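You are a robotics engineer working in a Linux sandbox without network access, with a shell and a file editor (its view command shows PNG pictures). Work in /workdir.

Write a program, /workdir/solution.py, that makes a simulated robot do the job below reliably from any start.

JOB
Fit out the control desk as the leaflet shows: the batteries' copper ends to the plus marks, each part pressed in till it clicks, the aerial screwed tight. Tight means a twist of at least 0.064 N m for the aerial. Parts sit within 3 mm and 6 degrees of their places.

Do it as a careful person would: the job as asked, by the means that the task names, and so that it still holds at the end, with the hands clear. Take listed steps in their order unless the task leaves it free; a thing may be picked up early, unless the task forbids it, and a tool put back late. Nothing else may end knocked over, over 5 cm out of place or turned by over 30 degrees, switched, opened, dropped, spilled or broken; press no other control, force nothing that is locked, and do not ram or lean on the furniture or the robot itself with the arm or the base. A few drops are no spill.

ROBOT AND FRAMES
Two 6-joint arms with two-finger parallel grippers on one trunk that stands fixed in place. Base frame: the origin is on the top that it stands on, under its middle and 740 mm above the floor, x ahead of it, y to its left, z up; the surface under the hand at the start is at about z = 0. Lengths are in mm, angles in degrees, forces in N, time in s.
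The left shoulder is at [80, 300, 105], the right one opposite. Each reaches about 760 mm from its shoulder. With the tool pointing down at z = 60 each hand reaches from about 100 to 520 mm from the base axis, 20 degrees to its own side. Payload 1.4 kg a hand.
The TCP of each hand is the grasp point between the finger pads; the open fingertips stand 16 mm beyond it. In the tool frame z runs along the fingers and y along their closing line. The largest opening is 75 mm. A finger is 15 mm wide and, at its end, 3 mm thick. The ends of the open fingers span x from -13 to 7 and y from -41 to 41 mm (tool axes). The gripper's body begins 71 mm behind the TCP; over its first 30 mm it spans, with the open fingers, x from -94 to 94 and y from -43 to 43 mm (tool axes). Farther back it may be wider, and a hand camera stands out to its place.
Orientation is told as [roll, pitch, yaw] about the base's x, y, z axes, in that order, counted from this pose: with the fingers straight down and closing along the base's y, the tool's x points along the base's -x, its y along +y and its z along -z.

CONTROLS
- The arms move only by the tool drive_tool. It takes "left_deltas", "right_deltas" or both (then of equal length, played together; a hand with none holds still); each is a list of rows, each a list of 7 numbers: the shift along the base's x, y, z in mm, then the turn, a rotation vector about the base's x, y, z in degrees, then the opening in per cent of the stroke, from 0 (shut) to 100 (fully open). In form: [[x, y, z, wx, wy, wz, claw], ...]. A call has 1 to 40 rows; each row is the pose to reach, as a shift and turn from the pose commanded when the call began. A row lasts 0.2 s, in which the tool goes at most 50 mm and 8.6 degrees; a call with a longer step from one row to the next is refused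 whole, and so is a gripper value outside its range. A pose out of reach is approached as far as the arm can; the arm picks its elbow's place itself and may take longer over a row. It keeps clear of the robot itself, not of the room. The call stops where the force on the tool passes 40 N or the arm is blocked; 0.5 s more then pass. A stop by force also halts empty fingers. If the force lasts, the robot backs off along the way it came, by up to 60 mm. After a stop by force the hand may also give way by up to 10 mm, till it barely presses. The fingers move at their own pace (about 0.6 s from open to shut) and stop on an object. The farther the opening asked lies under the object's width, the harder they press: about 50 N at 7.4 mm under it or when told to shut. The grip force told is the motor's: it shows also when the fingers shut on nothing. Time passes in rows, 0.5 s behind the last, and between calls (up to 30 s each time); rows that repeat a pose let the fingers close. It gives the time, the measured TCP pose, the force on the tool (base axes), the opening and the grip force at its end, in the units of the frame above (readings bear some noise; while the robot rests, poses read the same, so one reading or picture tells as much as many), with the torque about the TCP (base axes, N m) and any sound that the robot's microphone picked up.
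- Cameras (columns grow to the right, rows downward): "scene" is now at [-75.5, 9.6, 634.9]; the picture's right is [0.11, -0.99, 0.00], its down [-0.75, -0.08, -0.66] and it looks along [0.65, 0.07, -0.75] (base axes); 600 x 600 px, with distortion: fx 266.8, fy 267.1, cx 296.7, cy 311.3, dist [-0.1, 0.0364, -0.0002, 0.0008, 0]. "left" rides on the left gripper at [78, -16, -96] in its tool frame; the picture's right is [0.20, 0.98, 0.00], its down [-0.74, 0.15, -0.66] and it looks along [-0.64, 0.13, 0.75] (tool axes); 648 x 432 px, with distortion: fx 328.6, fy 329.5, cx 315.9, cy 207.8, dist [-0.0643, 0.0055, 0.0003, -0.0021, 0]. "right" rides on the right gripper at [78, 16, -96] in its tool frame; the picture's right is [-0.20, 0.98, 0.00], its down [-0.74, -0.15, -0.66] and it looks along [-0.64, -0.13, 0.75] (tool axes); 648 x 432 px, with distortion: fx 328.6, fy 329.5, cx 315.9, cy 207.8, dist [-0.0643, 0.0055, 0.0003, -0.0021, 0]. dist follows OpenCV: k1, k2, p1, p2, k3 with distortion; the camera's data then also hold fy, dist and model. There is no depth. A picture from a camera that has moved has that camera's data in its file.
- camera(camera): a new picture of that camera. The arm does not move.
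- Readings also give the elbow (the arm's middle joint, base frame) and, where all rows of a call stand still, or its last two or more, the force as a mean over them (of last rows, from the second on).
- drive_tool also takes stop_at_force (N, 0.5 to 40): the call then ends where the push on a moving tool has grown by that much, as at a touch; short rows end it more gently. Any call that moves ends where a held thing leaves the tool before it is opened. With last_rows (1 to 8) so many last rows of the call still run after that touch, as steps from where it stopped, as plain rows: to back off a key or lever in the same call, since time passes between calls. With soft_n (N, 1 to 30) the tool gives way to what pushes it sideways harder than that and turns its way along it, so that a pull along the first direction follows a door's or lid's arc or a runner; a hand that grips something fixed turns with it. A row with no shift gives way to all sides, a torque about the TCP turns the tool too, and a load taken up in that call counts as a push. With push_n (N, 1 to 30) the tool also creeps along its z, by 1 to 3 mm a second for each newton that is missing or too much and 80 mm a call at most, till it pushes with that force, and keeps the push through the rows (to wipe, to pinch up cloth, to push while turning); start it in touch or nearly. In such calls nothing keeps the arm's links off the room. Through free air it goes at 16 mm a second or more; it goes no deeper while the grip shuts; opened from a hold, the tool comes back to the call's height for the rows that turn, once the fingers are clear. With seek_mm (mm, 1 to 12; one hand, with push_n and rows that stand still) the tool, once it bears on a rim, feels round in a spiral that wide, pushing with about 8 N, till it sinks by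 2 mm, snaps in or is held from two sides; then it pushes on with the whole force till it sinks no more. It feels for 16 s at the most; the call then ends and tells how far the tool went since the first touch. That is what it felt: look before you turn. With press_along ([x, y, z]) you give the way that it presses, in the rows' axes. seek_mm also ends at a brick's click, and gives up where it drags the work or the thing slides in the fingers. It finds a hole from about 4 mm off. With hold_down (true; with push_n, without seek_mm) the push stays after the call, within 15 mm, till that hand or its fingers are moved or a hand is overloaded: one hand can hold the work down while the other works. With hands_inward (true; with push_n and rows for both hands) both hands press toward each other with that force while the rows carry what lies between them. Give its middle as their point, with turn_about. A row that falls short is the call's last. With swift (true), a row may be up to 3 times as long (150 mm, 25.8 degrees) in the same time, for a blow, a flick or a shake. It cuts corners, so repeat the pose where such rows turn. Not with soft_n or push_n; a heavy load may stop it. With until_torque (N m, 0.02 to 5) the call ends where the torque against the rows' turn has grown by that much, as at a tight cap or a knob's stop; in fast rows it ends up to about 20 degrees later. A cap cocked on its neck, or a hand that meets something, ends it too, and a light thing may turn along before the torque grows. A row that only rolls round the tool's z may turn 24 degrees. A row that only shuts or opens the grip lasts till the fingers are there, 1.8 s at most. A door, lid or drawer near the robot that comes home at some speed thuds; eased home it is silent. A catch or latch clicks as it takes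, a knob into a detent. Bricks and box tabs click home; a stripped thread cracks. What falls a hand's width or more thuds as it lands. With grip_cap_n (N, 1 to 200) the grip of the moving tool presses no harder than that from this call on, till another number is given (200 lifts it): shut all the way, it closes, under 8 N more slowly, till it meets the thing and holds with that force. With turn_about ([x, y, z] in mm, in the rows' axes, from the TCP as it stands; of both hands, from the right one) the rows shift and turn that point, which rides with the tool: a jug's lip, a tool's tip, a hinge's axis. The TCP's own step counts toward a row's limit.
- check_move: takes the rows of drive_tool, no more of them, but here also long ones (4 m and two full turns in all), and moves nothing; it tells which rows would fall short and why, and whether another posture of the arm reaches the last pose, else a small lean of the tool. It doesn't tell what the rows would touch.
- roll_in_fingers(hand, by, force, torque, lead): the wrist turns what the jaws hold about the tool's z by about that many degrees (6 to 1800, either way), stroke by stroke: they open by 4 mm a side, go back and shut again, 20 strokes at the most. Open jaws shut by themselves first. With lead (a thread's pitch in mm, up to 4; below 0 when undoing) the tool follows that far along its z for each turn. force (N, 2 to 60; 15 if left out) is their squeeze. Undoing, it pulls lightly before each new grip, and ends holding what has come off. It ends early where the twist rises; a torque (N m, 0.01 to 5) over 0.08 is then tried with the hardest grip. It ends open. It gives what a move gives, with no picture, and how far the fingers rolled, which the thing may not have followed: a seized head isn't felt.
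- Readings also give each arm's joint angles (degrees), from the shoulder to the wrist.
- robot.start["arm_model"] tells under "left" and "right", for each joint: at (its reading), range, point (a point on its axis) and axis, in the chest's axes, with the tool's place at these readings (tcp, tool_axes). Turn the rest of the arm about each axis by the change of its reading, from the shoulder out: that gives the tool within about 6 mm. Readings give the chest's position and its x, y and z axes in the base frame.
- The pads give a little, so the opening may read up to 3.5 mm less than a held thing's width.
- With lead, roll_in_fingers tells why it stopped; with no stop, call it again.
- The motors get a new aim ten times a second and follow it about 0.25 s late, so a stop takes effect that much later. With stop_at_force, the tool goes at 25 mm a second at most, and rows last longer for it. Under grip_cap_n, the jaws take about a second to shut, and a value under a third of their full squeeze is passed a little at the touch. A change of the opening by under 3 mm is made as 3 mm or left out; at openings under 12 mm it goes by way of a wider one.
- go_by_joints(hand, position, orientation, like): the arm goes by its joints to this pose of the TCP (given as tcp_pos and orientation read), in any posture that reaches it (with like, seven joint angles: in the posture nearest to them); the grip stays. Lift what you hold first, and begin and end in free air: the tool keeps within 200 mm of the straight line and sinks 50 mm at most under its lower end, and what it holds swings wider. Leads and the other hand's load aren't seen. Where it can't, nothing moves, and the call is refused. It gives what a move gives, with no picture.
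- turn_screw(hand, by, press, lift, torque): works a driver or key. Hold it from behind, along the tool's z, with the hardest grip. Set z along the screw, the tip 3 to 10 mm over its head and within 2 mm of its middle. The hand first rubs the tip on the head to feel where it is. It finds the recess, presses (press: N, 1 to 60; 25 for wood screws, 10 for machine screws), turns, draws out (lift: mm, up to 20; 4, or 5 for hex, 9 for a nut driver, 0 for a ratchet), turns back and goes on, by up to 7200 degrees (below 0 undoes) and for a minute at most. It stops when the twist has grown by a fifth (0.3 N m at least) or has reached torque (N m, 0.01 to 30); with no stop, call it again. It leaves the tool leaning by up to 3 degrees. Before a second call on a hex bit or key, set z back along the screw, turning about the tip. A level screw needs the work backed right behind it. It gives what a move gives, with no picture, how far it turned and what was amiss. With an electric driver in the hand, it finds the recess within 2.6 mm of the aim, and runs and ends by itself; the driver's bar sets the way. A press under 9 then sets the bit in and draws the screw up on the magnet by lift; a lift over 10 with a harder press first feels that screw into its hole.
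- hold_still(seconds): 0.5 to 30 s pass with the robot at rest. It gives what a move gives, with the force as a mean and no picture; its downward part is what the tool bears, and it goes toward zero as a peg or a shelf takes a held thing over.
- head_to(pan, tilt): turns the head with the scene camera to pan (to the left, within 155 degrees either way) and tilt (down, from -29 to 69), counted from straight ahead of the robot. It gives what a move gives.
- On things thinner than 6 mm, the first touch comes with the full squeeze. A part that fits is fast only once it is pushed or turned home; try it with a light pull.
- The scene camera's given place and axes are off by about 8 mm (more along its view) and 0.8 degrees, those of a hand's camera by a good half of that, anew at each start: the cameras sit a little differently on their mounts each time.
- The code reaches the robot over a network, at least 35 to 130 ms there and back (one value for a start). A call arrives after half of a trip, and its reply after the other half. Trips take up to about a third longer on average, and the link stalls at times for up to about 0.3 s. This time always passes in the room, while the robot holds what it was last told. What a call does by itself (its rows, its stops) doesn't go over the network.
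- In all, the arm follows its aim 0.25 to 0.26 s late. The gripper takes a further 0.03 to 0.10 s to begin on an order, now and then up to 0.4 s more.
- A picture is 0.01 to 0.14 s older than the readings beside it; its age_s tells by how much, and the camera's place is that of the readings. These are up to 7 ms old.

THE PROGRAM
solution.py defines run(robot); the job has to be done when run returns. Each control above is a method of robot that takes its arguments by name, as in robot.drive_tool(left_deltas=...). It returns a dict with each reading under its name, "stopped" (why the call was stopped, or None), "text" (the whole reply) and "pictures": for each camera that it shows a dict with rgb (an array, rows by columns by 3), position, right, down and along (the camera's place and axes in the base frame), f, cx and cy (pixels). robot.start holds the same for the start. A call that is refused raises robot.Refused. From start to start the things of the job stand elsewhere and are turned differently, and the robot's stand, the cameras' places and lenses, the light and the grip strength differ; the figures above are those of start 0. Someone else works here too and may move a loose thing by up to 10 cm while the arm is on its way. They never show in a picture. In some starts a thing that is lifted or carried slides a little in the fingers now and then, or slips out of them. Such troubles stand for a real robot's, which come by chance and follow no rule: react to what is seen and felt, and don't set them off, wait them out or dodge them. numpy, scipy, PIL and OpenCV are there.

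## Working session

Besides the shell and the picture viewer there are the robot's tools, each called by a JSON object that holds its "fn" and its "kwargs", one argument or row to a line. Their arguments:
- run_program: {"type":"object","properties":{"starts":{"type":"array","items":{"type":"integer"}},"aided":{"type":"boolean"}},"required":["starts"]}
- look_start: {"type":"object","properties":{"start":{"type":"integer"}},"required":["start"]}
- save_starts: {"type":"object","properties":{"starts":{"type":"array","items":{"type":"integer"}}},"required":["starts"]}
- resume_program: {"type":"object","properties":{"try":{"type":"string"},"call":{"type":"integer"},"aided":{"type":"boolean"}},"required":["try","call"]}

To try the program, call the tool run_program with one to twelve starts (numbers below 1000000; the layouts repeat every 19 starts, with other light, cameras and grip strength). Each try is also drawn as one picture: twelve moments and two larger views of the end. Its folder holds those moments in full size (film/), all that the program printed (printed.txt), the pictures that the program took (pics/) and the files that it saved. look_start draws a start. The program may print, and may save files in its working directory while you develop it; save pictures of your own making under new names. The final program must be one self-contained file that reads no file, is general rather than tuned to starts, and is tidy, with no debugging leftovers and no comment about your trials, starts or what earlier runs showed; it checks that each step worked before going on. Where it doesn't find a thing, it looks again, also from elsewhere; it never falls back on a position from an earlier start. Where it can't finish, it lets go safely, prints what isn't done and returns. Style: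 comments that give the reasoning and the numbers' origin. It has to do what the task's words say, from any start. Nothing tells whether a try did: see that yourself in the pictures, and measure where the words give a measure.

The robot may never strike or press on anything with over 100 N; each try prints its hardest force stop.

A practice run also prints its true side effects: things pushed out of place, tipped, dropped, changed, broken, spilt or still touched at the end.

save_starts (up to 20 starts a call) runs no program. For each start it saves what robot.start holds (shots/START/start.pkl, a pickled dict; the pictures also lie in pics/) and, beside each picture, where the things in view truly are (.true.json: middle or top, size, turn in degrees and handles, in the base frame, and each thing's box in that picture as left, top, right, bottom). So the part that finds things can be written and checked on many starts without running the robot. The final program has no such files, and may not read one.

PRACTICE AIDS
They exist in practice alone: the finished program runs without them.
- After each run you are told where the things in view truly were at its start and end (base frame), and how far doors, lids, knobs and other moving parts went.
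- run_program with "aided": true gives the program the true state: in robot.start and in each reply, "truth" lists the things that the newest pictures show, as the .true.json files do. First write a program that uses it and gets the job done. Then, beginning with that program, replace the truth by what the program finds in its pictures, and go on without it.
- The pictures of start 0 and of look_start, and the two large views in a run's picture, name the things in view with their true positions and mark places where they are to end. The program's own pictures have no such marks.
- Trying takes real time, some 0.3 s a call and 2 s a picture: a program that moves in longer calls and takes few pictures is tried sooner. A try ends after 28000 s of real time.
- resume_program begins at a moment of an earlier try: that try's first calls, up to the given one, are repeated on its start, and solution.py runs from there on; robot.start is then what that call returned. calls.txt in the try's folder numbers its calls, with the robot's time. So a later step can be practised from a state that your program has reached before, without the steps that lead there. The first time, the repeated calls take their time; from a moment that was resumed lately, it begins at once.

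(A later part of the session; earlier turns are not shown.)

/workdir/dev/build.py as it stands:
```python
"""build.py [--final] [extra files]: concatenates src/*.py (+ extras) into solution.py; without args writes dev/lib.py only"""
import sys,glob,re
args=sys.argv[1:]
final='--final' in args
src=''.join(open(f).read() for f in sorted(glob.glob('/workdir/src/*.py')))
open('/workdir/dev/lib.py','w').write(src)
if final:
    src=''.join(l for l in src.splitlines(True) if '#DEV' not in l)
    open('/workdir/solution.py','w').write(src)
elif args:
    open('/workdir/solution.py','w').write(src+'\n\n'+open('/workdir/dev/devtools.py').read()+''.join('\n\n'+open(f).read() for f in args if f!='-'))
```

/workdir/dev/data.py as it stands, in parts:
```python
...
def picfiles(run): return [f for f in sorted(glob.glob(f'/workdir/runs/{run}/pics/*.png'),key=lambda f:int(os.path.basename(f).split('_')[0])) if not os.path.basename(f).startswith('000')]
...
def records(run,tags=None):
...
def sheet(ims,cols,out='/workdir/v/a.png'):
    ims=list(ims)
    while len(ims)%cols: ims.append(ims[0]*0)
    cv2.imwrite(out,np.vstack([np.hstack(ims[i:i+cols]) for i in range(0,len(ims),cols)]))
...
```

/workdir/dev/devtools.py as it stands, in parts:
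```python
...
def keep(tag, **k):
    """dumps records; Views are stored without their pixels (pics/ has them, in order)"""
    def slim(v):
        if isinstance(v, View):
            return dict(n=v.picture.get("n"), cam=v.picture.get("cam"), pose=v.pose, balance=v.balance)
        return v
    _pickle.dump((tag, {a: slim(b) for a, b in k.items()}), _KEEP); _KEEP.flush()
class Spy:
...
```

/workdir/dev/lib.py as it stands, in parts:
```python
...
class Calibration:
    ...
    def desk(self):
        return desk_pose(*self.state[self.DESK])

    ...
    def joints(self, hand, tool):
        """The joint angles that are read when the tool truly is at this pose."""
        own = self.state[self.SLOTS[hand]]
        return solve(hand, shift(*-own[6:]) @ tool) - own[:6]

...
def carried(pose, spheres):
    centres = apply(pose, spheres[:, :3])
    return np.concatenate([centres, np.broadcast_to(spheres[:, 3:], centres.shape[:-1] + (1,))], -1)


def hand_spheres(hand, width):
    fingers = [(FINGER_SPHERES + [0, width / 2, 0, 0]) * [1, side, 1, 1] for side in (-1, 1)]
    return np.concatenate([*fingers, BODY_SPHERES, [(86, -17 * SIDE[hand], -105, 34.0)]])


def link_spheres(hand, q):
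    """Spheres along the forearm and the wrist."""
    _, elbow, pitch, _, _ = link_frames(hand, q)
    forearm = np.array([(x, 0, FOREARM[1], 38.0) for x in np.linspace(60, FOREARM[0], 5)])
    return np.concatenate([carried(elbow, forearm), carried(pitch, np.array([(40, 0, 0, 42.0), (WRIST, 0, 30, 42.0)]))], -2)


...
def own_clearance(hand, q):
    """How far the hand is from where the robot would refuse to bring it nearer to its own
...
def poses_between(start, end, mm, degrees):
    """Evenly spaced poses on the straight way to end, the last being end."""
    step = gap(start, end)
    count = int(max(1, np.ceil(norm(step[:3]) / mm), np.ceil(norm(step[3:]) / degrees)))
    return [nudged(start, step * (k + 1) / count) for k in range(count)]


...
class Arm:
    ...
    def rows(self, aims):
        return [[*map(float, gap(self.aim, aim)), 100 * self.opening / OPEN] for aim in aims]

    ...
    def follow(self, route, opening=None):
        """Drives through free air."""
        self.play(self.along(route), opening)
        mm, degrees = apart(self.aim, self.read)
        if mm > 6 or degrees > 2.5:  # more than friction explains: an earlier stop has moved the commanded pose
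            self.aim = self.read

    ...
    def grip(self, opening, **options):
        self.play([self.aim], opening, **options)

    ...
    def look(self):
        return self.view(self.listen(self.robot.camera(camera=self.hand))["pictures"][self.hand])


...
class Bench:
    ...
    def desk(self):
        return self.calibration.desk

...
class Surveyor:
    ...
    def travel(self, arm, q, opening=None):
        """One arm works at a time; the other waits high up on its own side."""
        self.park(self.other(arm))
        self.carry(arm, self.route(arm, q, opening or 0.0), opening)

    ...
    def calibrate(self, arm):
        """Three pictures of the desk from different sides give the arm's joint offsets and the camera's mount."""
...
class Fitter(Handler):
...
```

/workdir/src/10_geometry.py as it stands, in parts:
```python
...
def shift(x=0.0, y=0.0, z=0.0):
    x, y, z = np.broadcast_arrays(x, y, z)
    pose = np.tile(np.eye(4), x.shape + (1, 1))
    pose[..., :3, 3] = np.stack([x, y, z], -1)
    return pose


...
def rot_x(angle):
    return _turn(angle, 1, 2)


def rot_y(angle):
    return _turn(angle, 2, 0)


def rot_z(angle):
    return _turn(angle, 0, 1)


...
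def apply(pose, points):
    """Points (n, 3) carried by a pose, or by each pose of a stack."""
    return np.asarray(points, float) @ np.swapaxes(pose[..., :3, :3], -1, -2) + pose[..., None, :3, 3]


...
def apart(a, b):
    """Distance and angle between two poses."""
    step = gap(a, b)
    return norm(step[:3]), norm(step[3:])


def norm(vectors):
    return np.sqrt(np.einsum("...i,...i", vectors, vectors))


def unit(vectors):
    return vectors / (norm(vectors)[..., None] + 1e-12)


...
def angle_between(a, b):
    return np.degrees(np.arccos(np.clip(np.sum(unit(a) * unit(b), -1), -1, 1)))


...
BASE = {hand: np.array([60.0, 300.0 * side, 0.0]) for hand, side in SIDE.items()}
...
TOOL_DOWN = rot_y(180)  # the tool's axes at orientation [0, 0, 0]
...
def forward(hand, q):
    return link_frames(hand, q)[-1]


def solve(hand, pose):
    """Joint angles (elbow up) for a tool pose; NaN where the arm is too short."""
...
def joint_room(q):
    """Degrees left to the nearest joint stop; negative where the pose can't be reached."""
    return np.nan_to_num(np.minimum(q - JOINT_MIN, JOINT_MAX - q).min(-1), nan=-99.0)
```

```bash
cd /workdir/dev && grep -n "pic\|down \[-1.2\|touch \[-18\|touch \[ 9.7\|17.8" ../runs/013_start7/dev.txt | grep -B3 "touch\|17.8" | cut -c1-80; grep -n "pic\|down \[-1.2" ../runs/013_start4/dev.txt | grep -B1 -A1 down; grep -m2 "out of reach" ../runs/013_start7/dev.txt ../runs/013_start13/dev.txt ../runs/013_start4/dev.txt| cut -c1-420; cat mont.py; ls ../runs/013_start7/pics | head -5
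```

```text
55:  #27 pic 12 left
59:  #29 pic 13 left
69:  #37 pic 14 left
71:  #38 drive l 9r [  44.7 -244.2   17.8   -1.5    0.5  -61.1    0. ] t 103.0 [
--
88:  #48 pic 17 left
98:  #53 pic 18 left
107:  #59 pic 19 left
112:  #61 drive l 4r [-10.2   6.5 -17.8   1.3   2.9   0.2   0. ] t 122.6 [296.6 
--
326:  #197 pic 47 right
336:  #205 pic 48 right
339:  #207 pic 49 right
343:  #210 drive r 1r [ 0.  0. -4.  0.  0.  0.  0.] t 291.6 [217.8 168.6  40.1] 
--
367:  #228 pic 53 left
374:  #231 pic 54 left
383:  #237 pic 55 left
386:   touch [-18.6  17.8  15.3   7.    2.4  -1.8] of 14 chance 0.0
393:  #242 pic 56 left
397:  #244 pic 57 left
401:   down [ 0.2 -0.6 17.8 -1.1 -1.   0.2]
--
528:  #333 pic 74 right
538:  #341 pic 75 right
542:  #344 pic 76 right
545:  #346 drive r 1r [ 0.  0. -4.  0.  0.  0.  0.] t 480.6 [100.2 117.8  29.1] 
--
574:  #367 pic 80 left
581:  #370 pic 81 left
590:  #376 pic 82 left
593:   touch [ 9.7  4.6  6.8 -3.2 -0.8 -8.6] of 13 chance 0.0
380:  #240 pic 54 left
384:   down [-1.2 -1.  13.5 -0.5 -0.1  0. ]
388:  #246 pic 55 left
../runs/013_start7/dev.txt:  #278 drive l 2r [ -4.1  -6.1  -5.    6.9  -3.5 -13.1  68.3] t 389.2 [178.3 169.3  64.9] [  12.6   38.7 -152.3] [0.4 0.1 0.6] 52.4 !! left hand out of reach, approached as far as the arm can: row 1 (row 1: the arm would meet the robot's body; short by 4.0 mm and 8.0 degrees)
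../runs/013_start7/dev.txt:  #279 drive l 3r [  3.2  -5.8   0.4   6.6   5.9 -16.4  68.3] t 390.3 [178.6 169.5  64.3] [  12.2   38.8 -153. ] [-0.1 -2.4 -0.6] 52.4 !! left hand out of reach, approached as far as the arm can: row 1 (row 1: the arm would meet the robot's body; short by 2.0 mm and 6.0 degrees)
../runs/013_start13/dev.txt:  #31 drive l 5r [-136.1   13.1  -99.8   -2.4   24.5   12.9   29.3] t 89.5 [ 71.8 145.8  75.5] [   5.     1.  -167.4] [ 1.9 -1.1  2. ] 22.3 !! left hand out of reach, approached as far as the arm can: row 5 (row 5: the arm would meet the robot's body; short by 19.0 mm and 3.0 degrees)
../runs/013_start13/dev.txt:  #357 drive l 2r [ 5.6 -0.4 -6.6  0.2  0.2  0.  52.3] t 479.4 [224.7 201.6  51.3] [ -3.3 -43.4   0.2] [-0.5 -0.6  0.8] 40.1 !! left hand out of reach, approached as far as the arm can: row 2 (row 2: the arm would meet the robot's body; short by 8.0 mm and 0.0 degrees)
../runs/013_start4/dev.txt:  #332 drive r 4r [-30.9 -19.7 -12.3  -4.    6.6  -0.1   0. ] t 451.0 [ 319.1 -132.7   77. ] [ -3.8 -35.5  35.9] [-0.5 -0.3  2.1] 16.5 !! right hand out of reach, approached as far as the arm can: row 2 (row 2: the arm would meet the robot's body; short by 3.0 mm and 1.0 degrees) stops so far: 1, the hardest at 41 N stopped in row 3 (right hand): the force on the tool passed its limit at 41
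import sys,cv2,numpy as np,glob,os
# mont.py out cols scale rot files...
out,cols,sc,rot=sys.argv[1],int(sys.argv[2]),float(sys.argv[3]),int(sys.argv[4])
ims=[]
for f in sys.argv[5:]:
    im=cv2.imread(f)
    if rot and im.shape[0]!=im.shape[1]: im=im[::-1,::-1].copy()
    if im.shape[0]==im.shape[1]: im=cv2.resize(im,(648,648))[150:582]
    im=cv2.resize(im,None,fx=sc,fy=sc,interpolation=cv2.INTER_CUBIC if sc>1 else cv2.INTER_AREA)
    cv2.putText(im,os.path.basename(f)[:-4],(4,16),0,0.55,(0,255,255),2); ims.append(im)
while len(ims)%cols: ims.append(ims[0]*0)
cv2.imwrite(out,np.vstack([np.hstack(ims[i:i+cols]) for i in range(0,len(ims),cols)]))
000_left.json
000_left.png
000_right.json
000_right.png
000_scene.json
```

```bash
cd /workdir/dev && cat > pv.py <<'E'
# pv.py RUN:n,n,n RUN:n ... -> v/a.png montage of program pictures by number
from data import *
ims=[]
for a in sys.argv[1:]:
    run,ns=a.split(':');F=picfiles(run)
    for n in ns.split(','):
        im=cv2.imread(F[int(n)-1])
        im=im[::-1,::-1].copy() if im.shape[0]!=im.shape[1] else cv2.resize(im,(648,648))[150:582].copy()
        cv2.putText(im,f'{run} {n}',(4,16),0,0.55,(0,255,255),2);ims.append(im)
sheet(ims,3 if len(ims)>4 else 2)
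E
python3 pv.py 013_start7:54,55,57,81,82,58 013_start4:53,54,55
```

```text
(no output)
```

View /workdir/v/a.png

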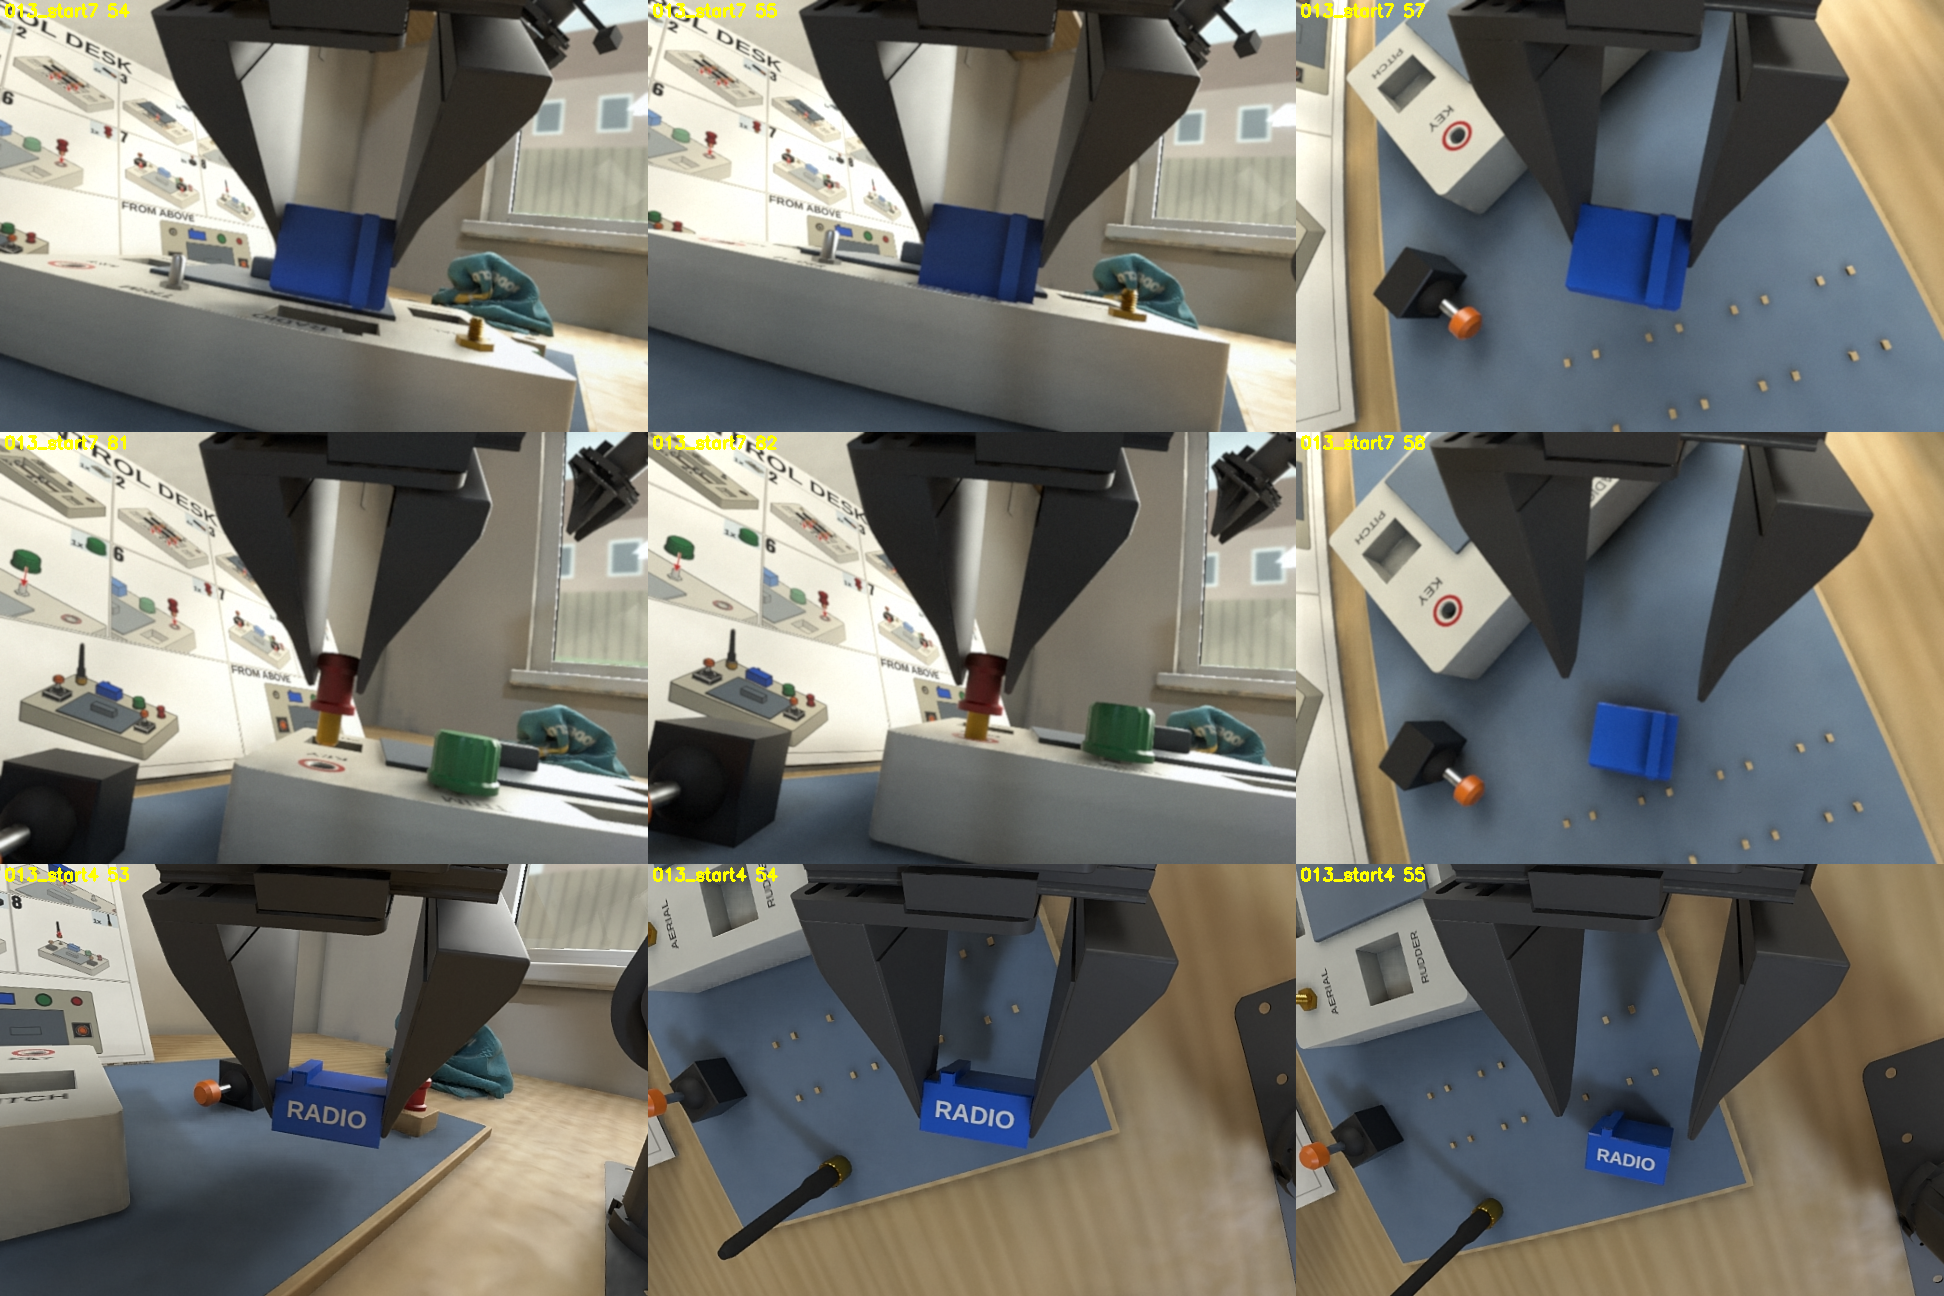

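```bash
cd /workdir/dev && cat >> data.py <<'E'
def P(pos,ori):
    T=shift(*pos);T[:3,:3]=Rotation.from_euler('xyz',ori,degrees=True).as_matrix()@TOOL_DOWN[:3,:3];return T
E
python3 - <<'E'
from data import *
for h,p,o in [('left',[218.2,188.2,54.],[6.4,52.7,-112.6]),('left',[292.8,187.1,48.4],[4.,31.2,-112.9]),('left',[178.3,169.3,64.9],[12.6,38.7,-152.3]),('left',[71.8,145.8,75.5],[5,1,-167.4]),('left',[224.7,201.6,51.3],[-3.3,-43.4,0.2]),('right',[319.1,-132.7,77.],[-3.8,-35.5,35.9])]:
    T=P(p,o);q=solve(h,T);print(q,joint_room(q),own_clearance(h,q)); 
    s=carried(T,hand_spheres(h,43));i=np.argmin(s[:,2]-s[:,3]);print('  lowest',s[i],hand_spheres(h,43)[i], link_spheres(h,q)[-2:])
for r in ('013_start4','013_start7'):
    k=records(r,['survey'])[0][1];print(k['cal'])
E
ls ../runs/013_start4/film ../runs/013_start7/film; grep -n "^#\?24[0-3] \|^24[0-3] " ../runs/013_start4/calls.txt
```

```text
[-72.2  24.  122.7  74.7  36.7  29.3] 13.260348310410706 54.75097871484408
  lowest [127.6 125.9  41.3  18. ] [-66. -52. -72.  18.] [[147.2  27.9 144.7  42. ]
 [147.2  27.9  99.3  42. ]]
[-51.9  12.7 120.2  59.6  29.1  58.8] 28.35465944947267 125.76908240466338
  lowest [273.7 201.2  31.1   0. ] [ -4.2 -24.2  16.    0. ] [[238.6  72.  200.7  42. ]
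 [252.1  54.7 161.   42. ]]
[-96.6 -13.2 146.8  58.5  38.8  55.8] 28.15548207739485 38.08909507093918
  lowest [177.6 191.7  46.    0. ] [ -4.2 -24.2  16.    0. ] [[ 40.4 131.2 197.3  42. ]
 [ 37.8 109.2 157.7  42. ]]
[-103.9  -27.4  136.9   66.5    3.1   63.7] 21.54117834673451 40.568891369364025
  lowest [ 63.1 167.1  57.4   0. ] [ -4.2 -24.2  16.    0. ] [[ 23.5 152.  274.3  42. ]
 [ 15.7 120.7 242.5  42. ]]
[-47.2 -46.7 155.7  36.   27.8 -37.2] 19.259450950993255 33.004517832575985
  lowest [231.9 224.9  34.3   0. ] [ 6.4 24.2 16.   0. ] [[129.3 225.2 230.   42. ]
 [159.3 192.8 219.3  42. ]]
[ 34.7 -13.  131.6  25.9  -3.1  -1. ] 43.44346392392109 91.42162441387765
  lowest [ 309.6 -111.1   59.     0. ] [ 6.4 24.2 16.   0. ] [[ 247.3 -170.5  265.3   42. ]
 [ 283.7 -145.4  255.1   42. ]]
[  -0.1    0.     0.9    0.6    0.     3.6   -1.7   -2.8   -0.9   -1.     0.3    0.7    3.     0.2   -1.4    2.2    2.6   -0.3  311.2  -34.6 -101. ]
[ -1.   -0.6   0.7  -0.4   0.9   4.   -2.4  -2.2  -0.7  -0.8   0.5   0.2   3.4   0.2  -1.1   3.    1.4   0.5 315.5  12.3  27.9]
../runs/013_start4/film:
00_0s.png
01_40s.png
02_63s.png
03_88s.png
04_112s.png
05_141s.png
06_166s.png
07_210s.png
08_260s.png
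09_324s.png
10_385s.png
11_457s.png

../runs/013_start7/film:
00_0s.png
01_37s.png
02_72s.png
03_109s.png
04_141s.png
05_174s.png
06_223s.png
07_276s.png
08_341s.png
09_470s.png
10_583s.png
11_705s.png
240:240 335.0 s camera
241:241 336.5 s drive_tool
242:242 337.4 s drive_tool
243:243 338.2 s drive_tool
```

```bash
cd /workdir && python3 - <<'E'
import cv2,numpy as np
a=cv2.imread('runs/013_start7/film/08_341s.png');b=cv2.imread('runs/013_start4/film/09_324s.png');print(a.shape)
f=lambda a:cv2.resize(a[130:400,120:440],None,fx=3,fy=3,interpolation=cv2.INTER_CUBIC)
cv2.imwrite('v/a.png',np.hstack([f(a),f(b)]))
E
cat dev/exp3.py dev/exp4.py | head -70; head -30 dev/t14.py
```

```text
(400, 640, 3)
def run(robot):
    robot,cal,arms,things=setup(robot);boxes=truth_boxes(things)
    L,R=arms['left'],arms['right'];rng=np.random.default_rng(1)
    travel(R,PARK+[-30,0,0,0,0,0],boxes)
    calibrate(L,boxes,2)
    def rec(tag): keep(tag,aim=L.aim,read=L.read,reply={k:v for k,v in L.reply.items() if k not in('pictures','truth')})
    p=apply(cal.desk,[(-88,15,0)])[0]
    for yaw in(-30,50):
        T=shift(*p)@rot_z(yaw)@TOOL_DOWN@shift(z=-66)
        travel(L,cal.joints('left',T),boxes);L.grip(0);rec('move');home=L.aim
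        for i in range(36):
            s=(12,2,1,5,1,.5)[i%6]
            L.play(poses_between(L.aim,nudged(home if i%6==0 else L.aim,rng.uniform(-1,1,6)*[s,s,s,s/3,s/3,s/3]),6,3));rec('move')
        L.straight(T@shift(z=40));rec('move')
        for i in range(7): L.play([shift(z=-2.5)@L.aim,shift(z=-5)@L.aim]);rec('press')
        for i in range(7): L.play([shift(z=2.5)@L.aim,shift(z=5)@L.aim]);rec('release')
        L.straight(T);rec('move')
    travel(L,cal.joints('left',shift(170,150,170)@rot_z(-50)@TOOL_DOWN),boxes);L.grip(40);n=0
    while n<260:
        T=shift(rng.uniform(-10,200),rng.uniform(0,190),rng.uniform(15,220))@rot_z(rng.uniform(-180,180))@rot_y(rng.normal()*25)@rot_x(rng.normal()*15)@TOOL_DOWN
        q=solve('left',T)
        if joint_room(q)<3: continue
        S=np.r_[carried(T,hand_spheres('left',40)),link_spheres('left',q)];d=(norm(S[:,:2])-S[:,3]).min()
        if not 20<d<125: continue
        n+=1;r=robot.r.check_move(left_deltas=[[*map(float,gap(L.aim,T)),53]]);keep('probe',T=T,q=q,text=r['text'])
    print('done',robot.t,r.keys())
def dump(b,tag):
    keep(tag,board=b.board,leaflet=b.leaflet,cal=b.calibration.state,plus=b.plus,things=[(t.kind.name,t.pose,t.score,t.range) for t in b.things],filled=[s.filled for s in b.seats])
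def run(robot):
    robot=Spy(robot);t0=_time.process_time();S=Surveyor(robot);b=S.bench
    for arm in S.arms: S.calibrate(arm)
    log('calibrated',robot.t,_time.process_time()-t0)
    S.survey(KINDS,14);b.surveyed=True;dump(b,'survey');keep('arms',mounts=[a.mount for a in S.arms],bal=[a.balance for a in S.arms])
    print('t',robot.t,'cpu %.0f'%(_time.process_time()-t0),'pics',robot.pics,'plus',b.plus,'wanting',[(k.name,b.wanting(k),b.wanting(k,SURE)) for k in KINDS if b.wanting(k,SURE)])
    if PROBE:
        L=S.arms[0];rng=np.random.default_rng(int(b.desk[0,3]*100));n=0
        S.travel(L,b.calibration.joints('left',shift(300,300,140)@TOOL_DOWN))
        while n<PROBE:
            if n%100==0: L.grip((75,25,45)[n//100%3])
            T=shift(rng.uniform(130,260),300,rng.uniform(5,110))@rot_z(rng.uniform(-120,120))@rot_y(rng.normal()*18)@rot_x(rng.normal()*12)@TOOL_DOWN
            q=solve('left',T)
            if joint_room(q)<3 or own_clearance('left',q,carried(T,hand_spheres('left',40)))>39: continue
            n+=1;r=robot.r.check_move(left_deltas=L.rows([T]));keep('probe',T=T,q=q,text=r['text'],start=L.aim,width=L.width)
from data import *
import re
np.set_printoptions(precision=2)
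def jac(h,q,z=16):
    f=lambda q:forward(h,q)@shift(z=z);T=f(q);J=np.stack([gap(T,f(q+.01*e))/.01 for e in np.eye(6)],1);J[:3]*=180/np.pi/1000;return J
for run in('009_start6','009_start12'):
    R=records(run)
    for (t,k),(t2,_) in zip(R,R[1:]):
        if t=='press' and t2=='release':
            q=solve('left',k['read']);a=solve('left',k['aim']);J=jac('left',q)
            print(np.linalg.solve(J.T,np.radians(a-q)*[80,80,80,10,10,10]),k['reply']['left_wrist_force'])
P=[k for t,k in R if t=='probe' and 'joint' not in k['text']]
T0=[k for t,k in R if t=='move'][0]
start=shift(170,150,170)@rot_z(-50)@TOOL_DOWN
rows=[]
for k in P:
    m=re.search(r'short by ([\d.]+) mm and ([\d.]+)',k['text']);T=k['T'];st=gap(start,T)
    if m:
        fr=1-float(m[1])/norm(st[:3]);T=nudged(start,st*fr)
    q=solve('left',T)
    if not np.isfinite(q).all(): continue
    H=carried(T,hand_spheres('left',40));S=np.r_[H,link_spheres('left',q)];d=norm(S[:,:2])-S[:,3]
    fr=link_frames('left',q)
    if m: print('HIT',m[1],m[2],'pole %.0f'%d.min(),d.argmin(),'own %.0f'%own_clearance('left',q,H),'q',q.round(0),'tcp',T[:3,3].round(0),'pitch',fr[2][:3,3].round(0),'yaw',fr[3][:3,3].round(0))
    else: rows.append((d.min(),own_clearance('left',q,H),q[2]))
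rows=np.array(rows);print(np.sort(rows,0)[:12].T)
```

View /workdir/v/a.png

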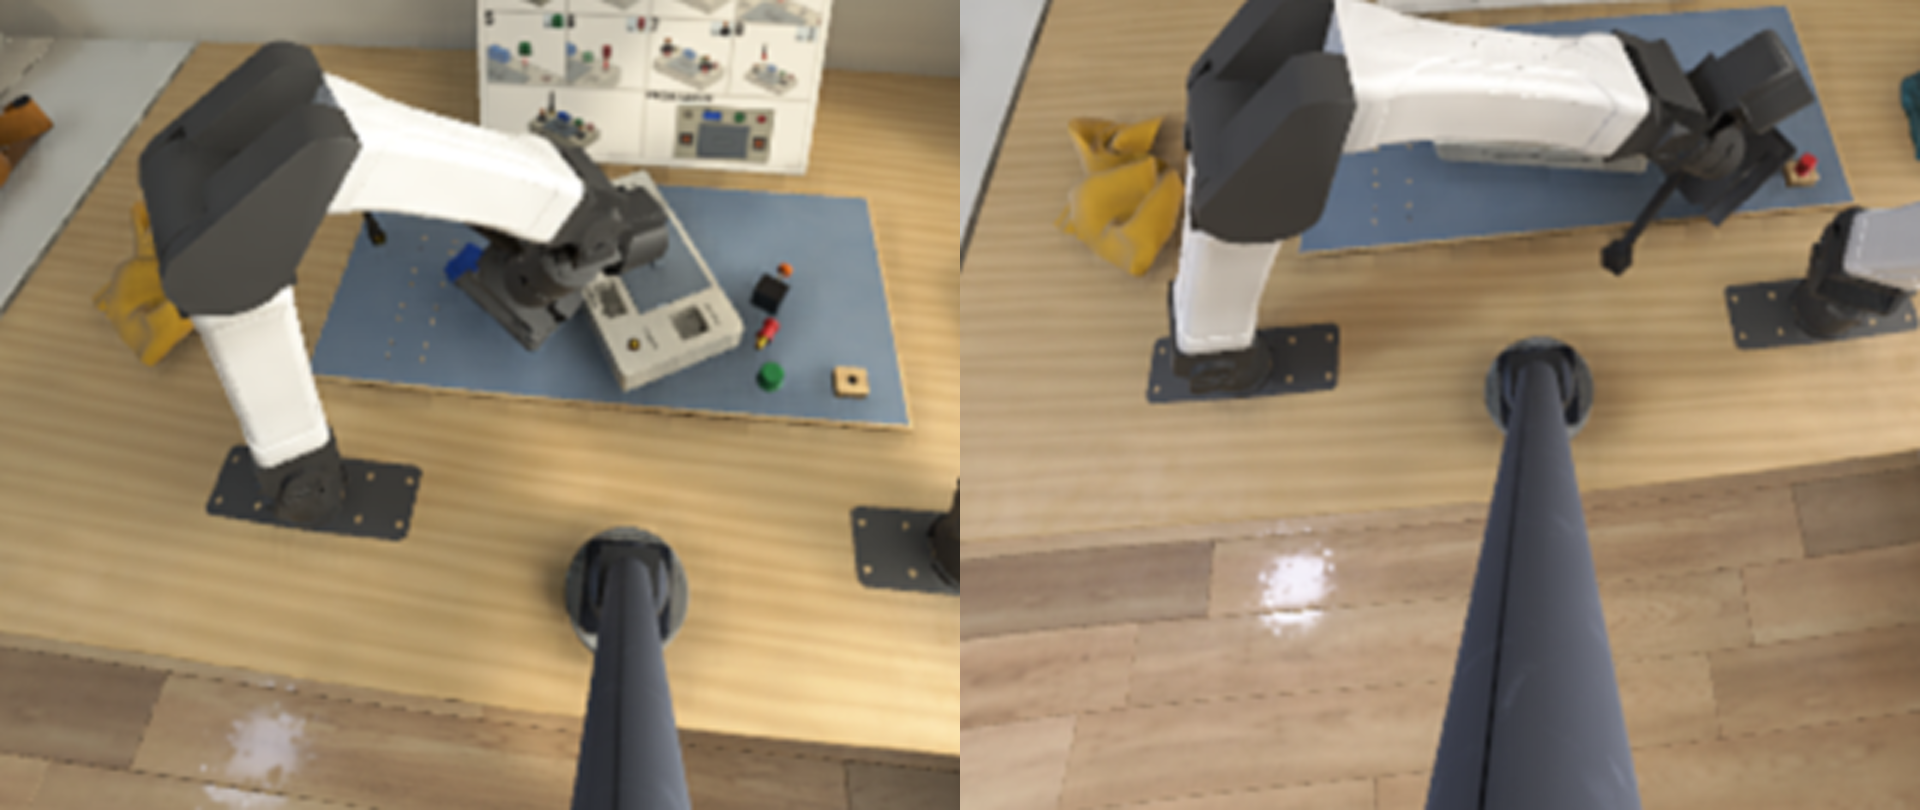

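```bash
cd /workdir && cat > dev/exp8.py <<'E'
def run(robot):
    robot=Spy(robot);S=Fitter(robot);b=S.bench;L,R=S.arms;cal=b.calibration
    rng=np.random.default_rng(int(b.desk[0,3]*100))
    if b.desk[1,3]>50:
        for arm in S.arms: S.calibrate(arm)
        target=np.array([300,110,270.])
        def lookpose(target,dist,dirn):
            n=40000
            T=shift(rng.uniform(100,450,n),rng.uniform(-400,-100,n),rng.uniform(150,450,n))@rot_z(rng.uniform(-180,180,n))@rot_y(rng.uniform(-110,110,n))@rot_z(rng.uniform(-180,180,n))@TOOL_DOWN
            q=cal.joints('right',T);ok=joint_room(q)>8;T,q=T[ok],q[ok];C=T@R.mount
            d=target-C[:,:3,3];want=C[:,:3,:3]@unit(np.array([0,-.25,1]))
            cost=angle_between(d,want)+abs(norm(d)-dist)/5+angle_between(d,dirn)/2+100*(own_clearance('right',q)<40)
            return q[cost.argmin()]
        def shot():
            v=R.look();keep('hand',view=v,q=L.q,cal=cal.state,width=L.width,rtool=R.tool,rwidth=R.width)
        def go(a,q,o=None): a.follow([q],o)
        S.travel(L,np.array([-35,0,70,85,0,0.]));go(L,np.array([-38,0,85,85,0,0.]),45)
        target=apply(L.tool,[(-30,0,-110)])[0];go(R,lookpose(target,340,np.array([0,1,0.])))
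        for roll in (-115,-80,-45,-10,25,60,95,115):
            go(L,np.array([-38,0,85,85,0,roll]));shot()
        for q in ([-38,0,85,50,0,0],[-38,0,85,20,45,0],[-38,0,85,20,-45,60]):
            go(L,np.array(q,float));shot()
        go(L,np.array([-38,0,85,85,0,50.]),10);shot();L.grip(75);shot()
    else:
        S.travel(L,np.array([0,0,80,75,0,0.]));n=0
        while n<700:
            if n%100==0: L.grip((22,50,32)[n//100%3])
            near=n%4==0
            r,az=(rng.uniform(220,380),rng.uniform(-105,-65)) if near else (rng.uniform(90,240),rng.uniform(-110,60))
            T=shift(*BASE['left'])@rot_z(az)@shift(r,0,rng.uniform(15,130))@rot_z(rng.uniform(-180,180))@rot_y(rng.uniform(-60,60)*(rng.random()<.75))@rot_x(rng.normal()*8)@TOOL_DOWN
            A=shift(*(rot_z(az+90)[:3,0]*110 if near else rot_z(az)[:3,0]*110))@T
            q=solve('left',np.array(poses_between(A,T,12,5)))
            if joint_room(q).min()<3 or own_clearance('left',q[0])<60: continue
            d=norm(np.r_[carried(T,hand_spheres('left',40)),link_spheres('left',q[-1])][:,:2]).min()
            if (d>110 if near else own_clearance('left',q[-1])>45): continue
            aims=list(forward('left',np.linspace(L.q,q[0],7)[1:]))+[T]
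            if max(apart(L.aim,a)[1] for a in aims)>170: continue
            n+=1;r=robot.r.check_move(left_deltas=L.rows(aims));keep('probe',T=T,A=aims[-2],text=r['text'],width=L.width)
E
python3 dev/build.py dev/exp8.py
```

```text
(no output)
```

{"fn": "run_program", "kwargs": {
  "starts": [2,4,13],
  "aided": true
}}

```text
start 2: the program ran to its end; ended at 95 s after 45 calls; force stops 0; side effects: none; picture: runs/014_start2/film.png
truly, at the start (base frame, mm): control desk middle [306.0, 102.0, 35.0], turned -19.0 degrees; battery middle [255.0, 295.0, 16.0], turned 90.0 degrees; battery middle [301.0, 295.0, 16.0], turned -90.0 degrees; battery middle [365.0, 270.0, 16.0], turned 45.0 degrees; battery cover middle [397.0, -219.0, 20.0], turned 179.0 degrees; radio module middle [292.0, -171.0, 26.0], turned -75.0 degrees; trim knob middle [222.0, -95.0, 19.0], turned -147.0 degrees; arming plug middle [244.0, -143.0, 18.0], turned 94.0 degrees; joystick module middle [450.0, 298.0, 25.0], turned -30.0 degrees; joystick module middle [314.0, -87.0, 25.0], turned 150.0 degrees; aerial middle [350.0, 368.0, 55.0], turned -90.0 degrees; teal t-shirt middle [293.0, -411.0, 32.0], its own corners (two of the hem, then the upper outer ends) [[214.0, -415.0, 1.0], [286.0, -407.0, 1.0], [342.0, -509.0, 1.0], [238.0, -334.0, 1.0]], the middle of its top edge [377.0, -433.0, 5.0], 21% lying open; radio board middle [320.0, 90.0, 12.0], turned -90.0 degrees; control desk leaflet middle [592.0, 63.0, 133.0], turned -91.0 degrees; duster middle [281.0, 614.0, 18.0], its own corners [[375.0, 666.0, 5.0], [372.0, 579.0, 10.0], [190.0, 607.0, 1.0], [243.0, 700.0, 1.0]], 25% lying open
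truly, at the end (base frame, mm): control desk middle [306.0, 102.0, 35.0], turned -19.0 degrees; battery middle [138.0, 364.0, 7.0], turned 96.0 degrees; battery middle [255.0, 295.0, 16.0], turned 90.0 degrees; battery middle [301.0, 295.0, 16.0], turned -90.0 degrees; battery middle [365.0, 270.0, 16.0], turned 45.0 degrees; battery cover middle [397.0, -219.0, 20.0], turned 179.0 degrees; radio module middle [292.0, -171.0, 26.0], turned -75.0 degrees; trim knob middle [222.0, -95.0, 19.0], turned -147.0 degrees; arming plug middle [244.0, -143.0, 18.0], turned 94.0 degrees; joystick module middle [450.0, 298.0, 25.0], turned -30.0 degrees; joystick module middle [314.0, -87.0, 25.0], turned 150.0 degrees; aerial middle [350.0, 368.0, 55.0], turned -90.0 degrees; radio board middle [320.0, 90.0, 12.0], turned -90.0 degrees; control desk leaflet middle [592.0, 63.0, 133.0], turned -91.0 degrees

start 4: the program ran to its end; ended at 136 s after 725 calls; force stops 0; side effects: none; picture: runs/014_start4/film.png
truly, at the start (base frame, mm): control desk middle [318.0, -34.0, 35.0], turned -100.0 degrees; battery middle [104.0, 148.0, 7.0], turned -78.0 degrees; battery middle [272.0, 308.0, 7.0], turned 154.0 degrees; battery middle [277.0, 149.0, 16.0], turned -76.0 degrees; battery middle [347.0, 145.0, 16.0], turned -90.0 degrees; battery cover middle [394.0, -378.0, 19.0], turned 82.0 degrees; radio module middle [257.0, -271.0, 22.0], turned -73.0 degrees; trim knob middle [308.0, -311.0, 19.0], turned -164.0 degrees; arming plug middle [212.0, -310.0, 28.0], turned -90.0 degrees; joystick module middle [415.0, 135.0, 37.0], turned -82.0 degrees; joystick module middle [308.0, -229.0, 25.0], turned 104.0 degrees; aerial middle [350.0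, 218.0, 55.0], turned -90.0 degrees; duster middle [281.0, 464.0, 18.0], its own corners [[375.0, 516.0, 5.0], [372.0, 429.0, 10.0], [190.0, 457.0, 1.0], [243.0, 550.0, 1.0]], 25% lying open; radio board middle [320.0, -60.0, 12.0], turned -90.0 degrees; teal t-shirt middle [293.0, -561.0, 32.0], its own corners (two of the hem, then the upper outer ends) [[214.0, -565.0, 1.0], [286.0, -557.0, 1.0], [342.0, -659.0, 1.0], [238.0, -484.0, 1.0]], the middle of its top edge [377.0, -583.0, 5.0], 21% lying open; control desk leaflet middle [597.0, -45.0, 133.0], turned -92.0 degrees
truly, at the end (base frame, mm): control desk middle [318.0, -34.0, 35.0], turned -100.0 degrees; battery middle [104.0, 148.0, 7.0], turned -78.0 degrees; battery middle [272.0, 308.0, 7.0], turned 154.0 degrees; battery middle [277.0, 149.0, 16.0], turned -76.0 degrees; battery middle [347.0, 145.0, 16.0], turned -90.0 degrees; battery cover middle [394.0, -378.0, 19.0], turned 82.0 degrees; radio module middle [257.0, -271.0, 22.0], turned -73.0 degrees; trim knob middle [308.0, -311.0, 19.0], turned -164.0 degrees; arming plug middle [212.0, -310.0, 28.0], turned -90.0 degrees; joystick module middle [415.0, 135.0, 37.0], turned -82.0 degrees; joystick module middle [308.0, -229.0, 25.0], turned 104.0 degrees; aerial middle [350.0, 218.0, 55.0], turned -90.0 degrees; duster middle [281.0, 464.0, 18.0], its own corners [[375.0, 516.0, 5.0], [372.0, 429.0, 10.0], [190.0, 457.0, 1.0], [243.0, 550.0, 1.0]], 25% lying open; teal t-shirt middle [293.0, -561.0, 32.0], its own corners (two of the hem, then the upper outer ends) [[214.0, -565.0, 1.0], [286.0, -557.0, 1.0], [342.0, -659.0, 1.0], [238.0, -484.0, 1.0]], the middle of its top edge [377.0, -583.0, 5.0], 21% lying open; radio board middle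 [320.0, -60.0, 12.0], turned -90.0 degrees; control desk leaflet middle [597.0, -45.0, 133.0], turned -92.0 degrees

start 13: the program ran to its end; ended at 70 s after 713 calls; force stops 0; side effects: none; picture: runs/014_start13/film.png
truly, at the start (base frame, mm): control desk middle [294.0, -78.0, 35.0], turned -89.0 degrees; battery middle [67.0, 163.0, 7.0], turned -165.0 degrees; battery middle [256.0, 169.0, 16.0], turned 90.0 degrees; battery middle [406.0, 156.0, 16.0], turned -106.0 degrees; battery middle [354.0, 109.0, 16.0], turned -14.0 degrees; battery cover middle [395.0, -282.0, 20.0], turned -87.0 degrees; radio module middle [296.0, -292.0, 22.0], turned 59.0 degrees; trim knob middle [221.0, -271.0, 19.0], turned 25.0 degrees; arming plug middle [212.0, -310.0, 28.0], turned -90.0 degrees; joystick module middle [449.0, -34.0, 25.0], turned 158.0 degrees; joystick module middle [414.0, -184.0, 25.0], turned -11.0 degrees; aerial middle [350.0, 218.0, 55.0], turned -90.0 degrees; duster middle [281.0, 464.0, 18.0], its own corners [[375.0, 516.0, 5.0], [372.0, 429.0, 10.0], [190.0, 457.0, 1.0], [243.0, 550.0, 1.0]], 25% lying open; radio board middle [320.0, -60.0, 12.0], turned -90.0 degrees; teal t-shirt middle [293.0, -561.0, 32.0], its own corners (two of the hem, then the upper outer ends) [[214.0, -565.0, 1.0], [286.0, -557.0, 1.0], [342.0, -659.0, 1.0], [238.0, -484.0, 1.0]], the middle of its top edge [377.0, -583.0, 5.0], 21% lying open; control desk leaflet middle [604.0, -53.0, 133.0], turned -89.0 degrees
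truly, at the end (base frame, mm): control desk middle [294.0, -78.0, 35.0], turned -89.0 degrees; battery middle [67.0, 163.0, 7.0], turned -165.0 degrees; battery middle [256.0, 169.0, 16.0], turned 90.0 degrees; battery middle [406.0, 156.0, 16.0], turned -106.0 degrees; battery middle [354.0, 109.0, 16.0], turned -14.0 degrees; battery cover middle [395.0, -282.0, 20.0], turned -87.0 degrees; radio module middle [296.0, -292.0, 22.0], turned 59.0 degrees; trim knob middle [221.0, -271.0, 19.0], turned 25.0 degrees; arming plug middle [212.0, -310.0, 28.0], turned -90.0 degrees; joystick module middle [449.0, -34.0, 25.0], turned 158.0 degrees; joystick module middle [414.0, -184.0, 25.0], turned -11.0 degrees; aerial middle [350.0, 218.0, 55.0], turned -90.0 degrees; duster middle [281.0, 464.0, 18.0], its own corners [[375.0, 516.0, 5.0], [372.0, 429.0, 10.0], [190.0, 457.0, 1.0], [243.0, 550.0, 1.0]], 25% lying open; teal t-shirt middle [293.0, -561.0, 32.0], its own corners (two of the hem, then the upper outer ends) [[214.0, -565.0, 1.0], [286.0, -557.0, 1.0], [342.0, -659.0, 1.0], [238.0, -484.0, 1.0]], the middle of its top edge [377.0, -583.0, 5.0], 21% lying open; radio board middle [320.0, -60.0, 12.0], turned -90.0 degrees; control desk leaflet middle [604.0, -53.0, 133.0], turned -89.0 degrees
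```

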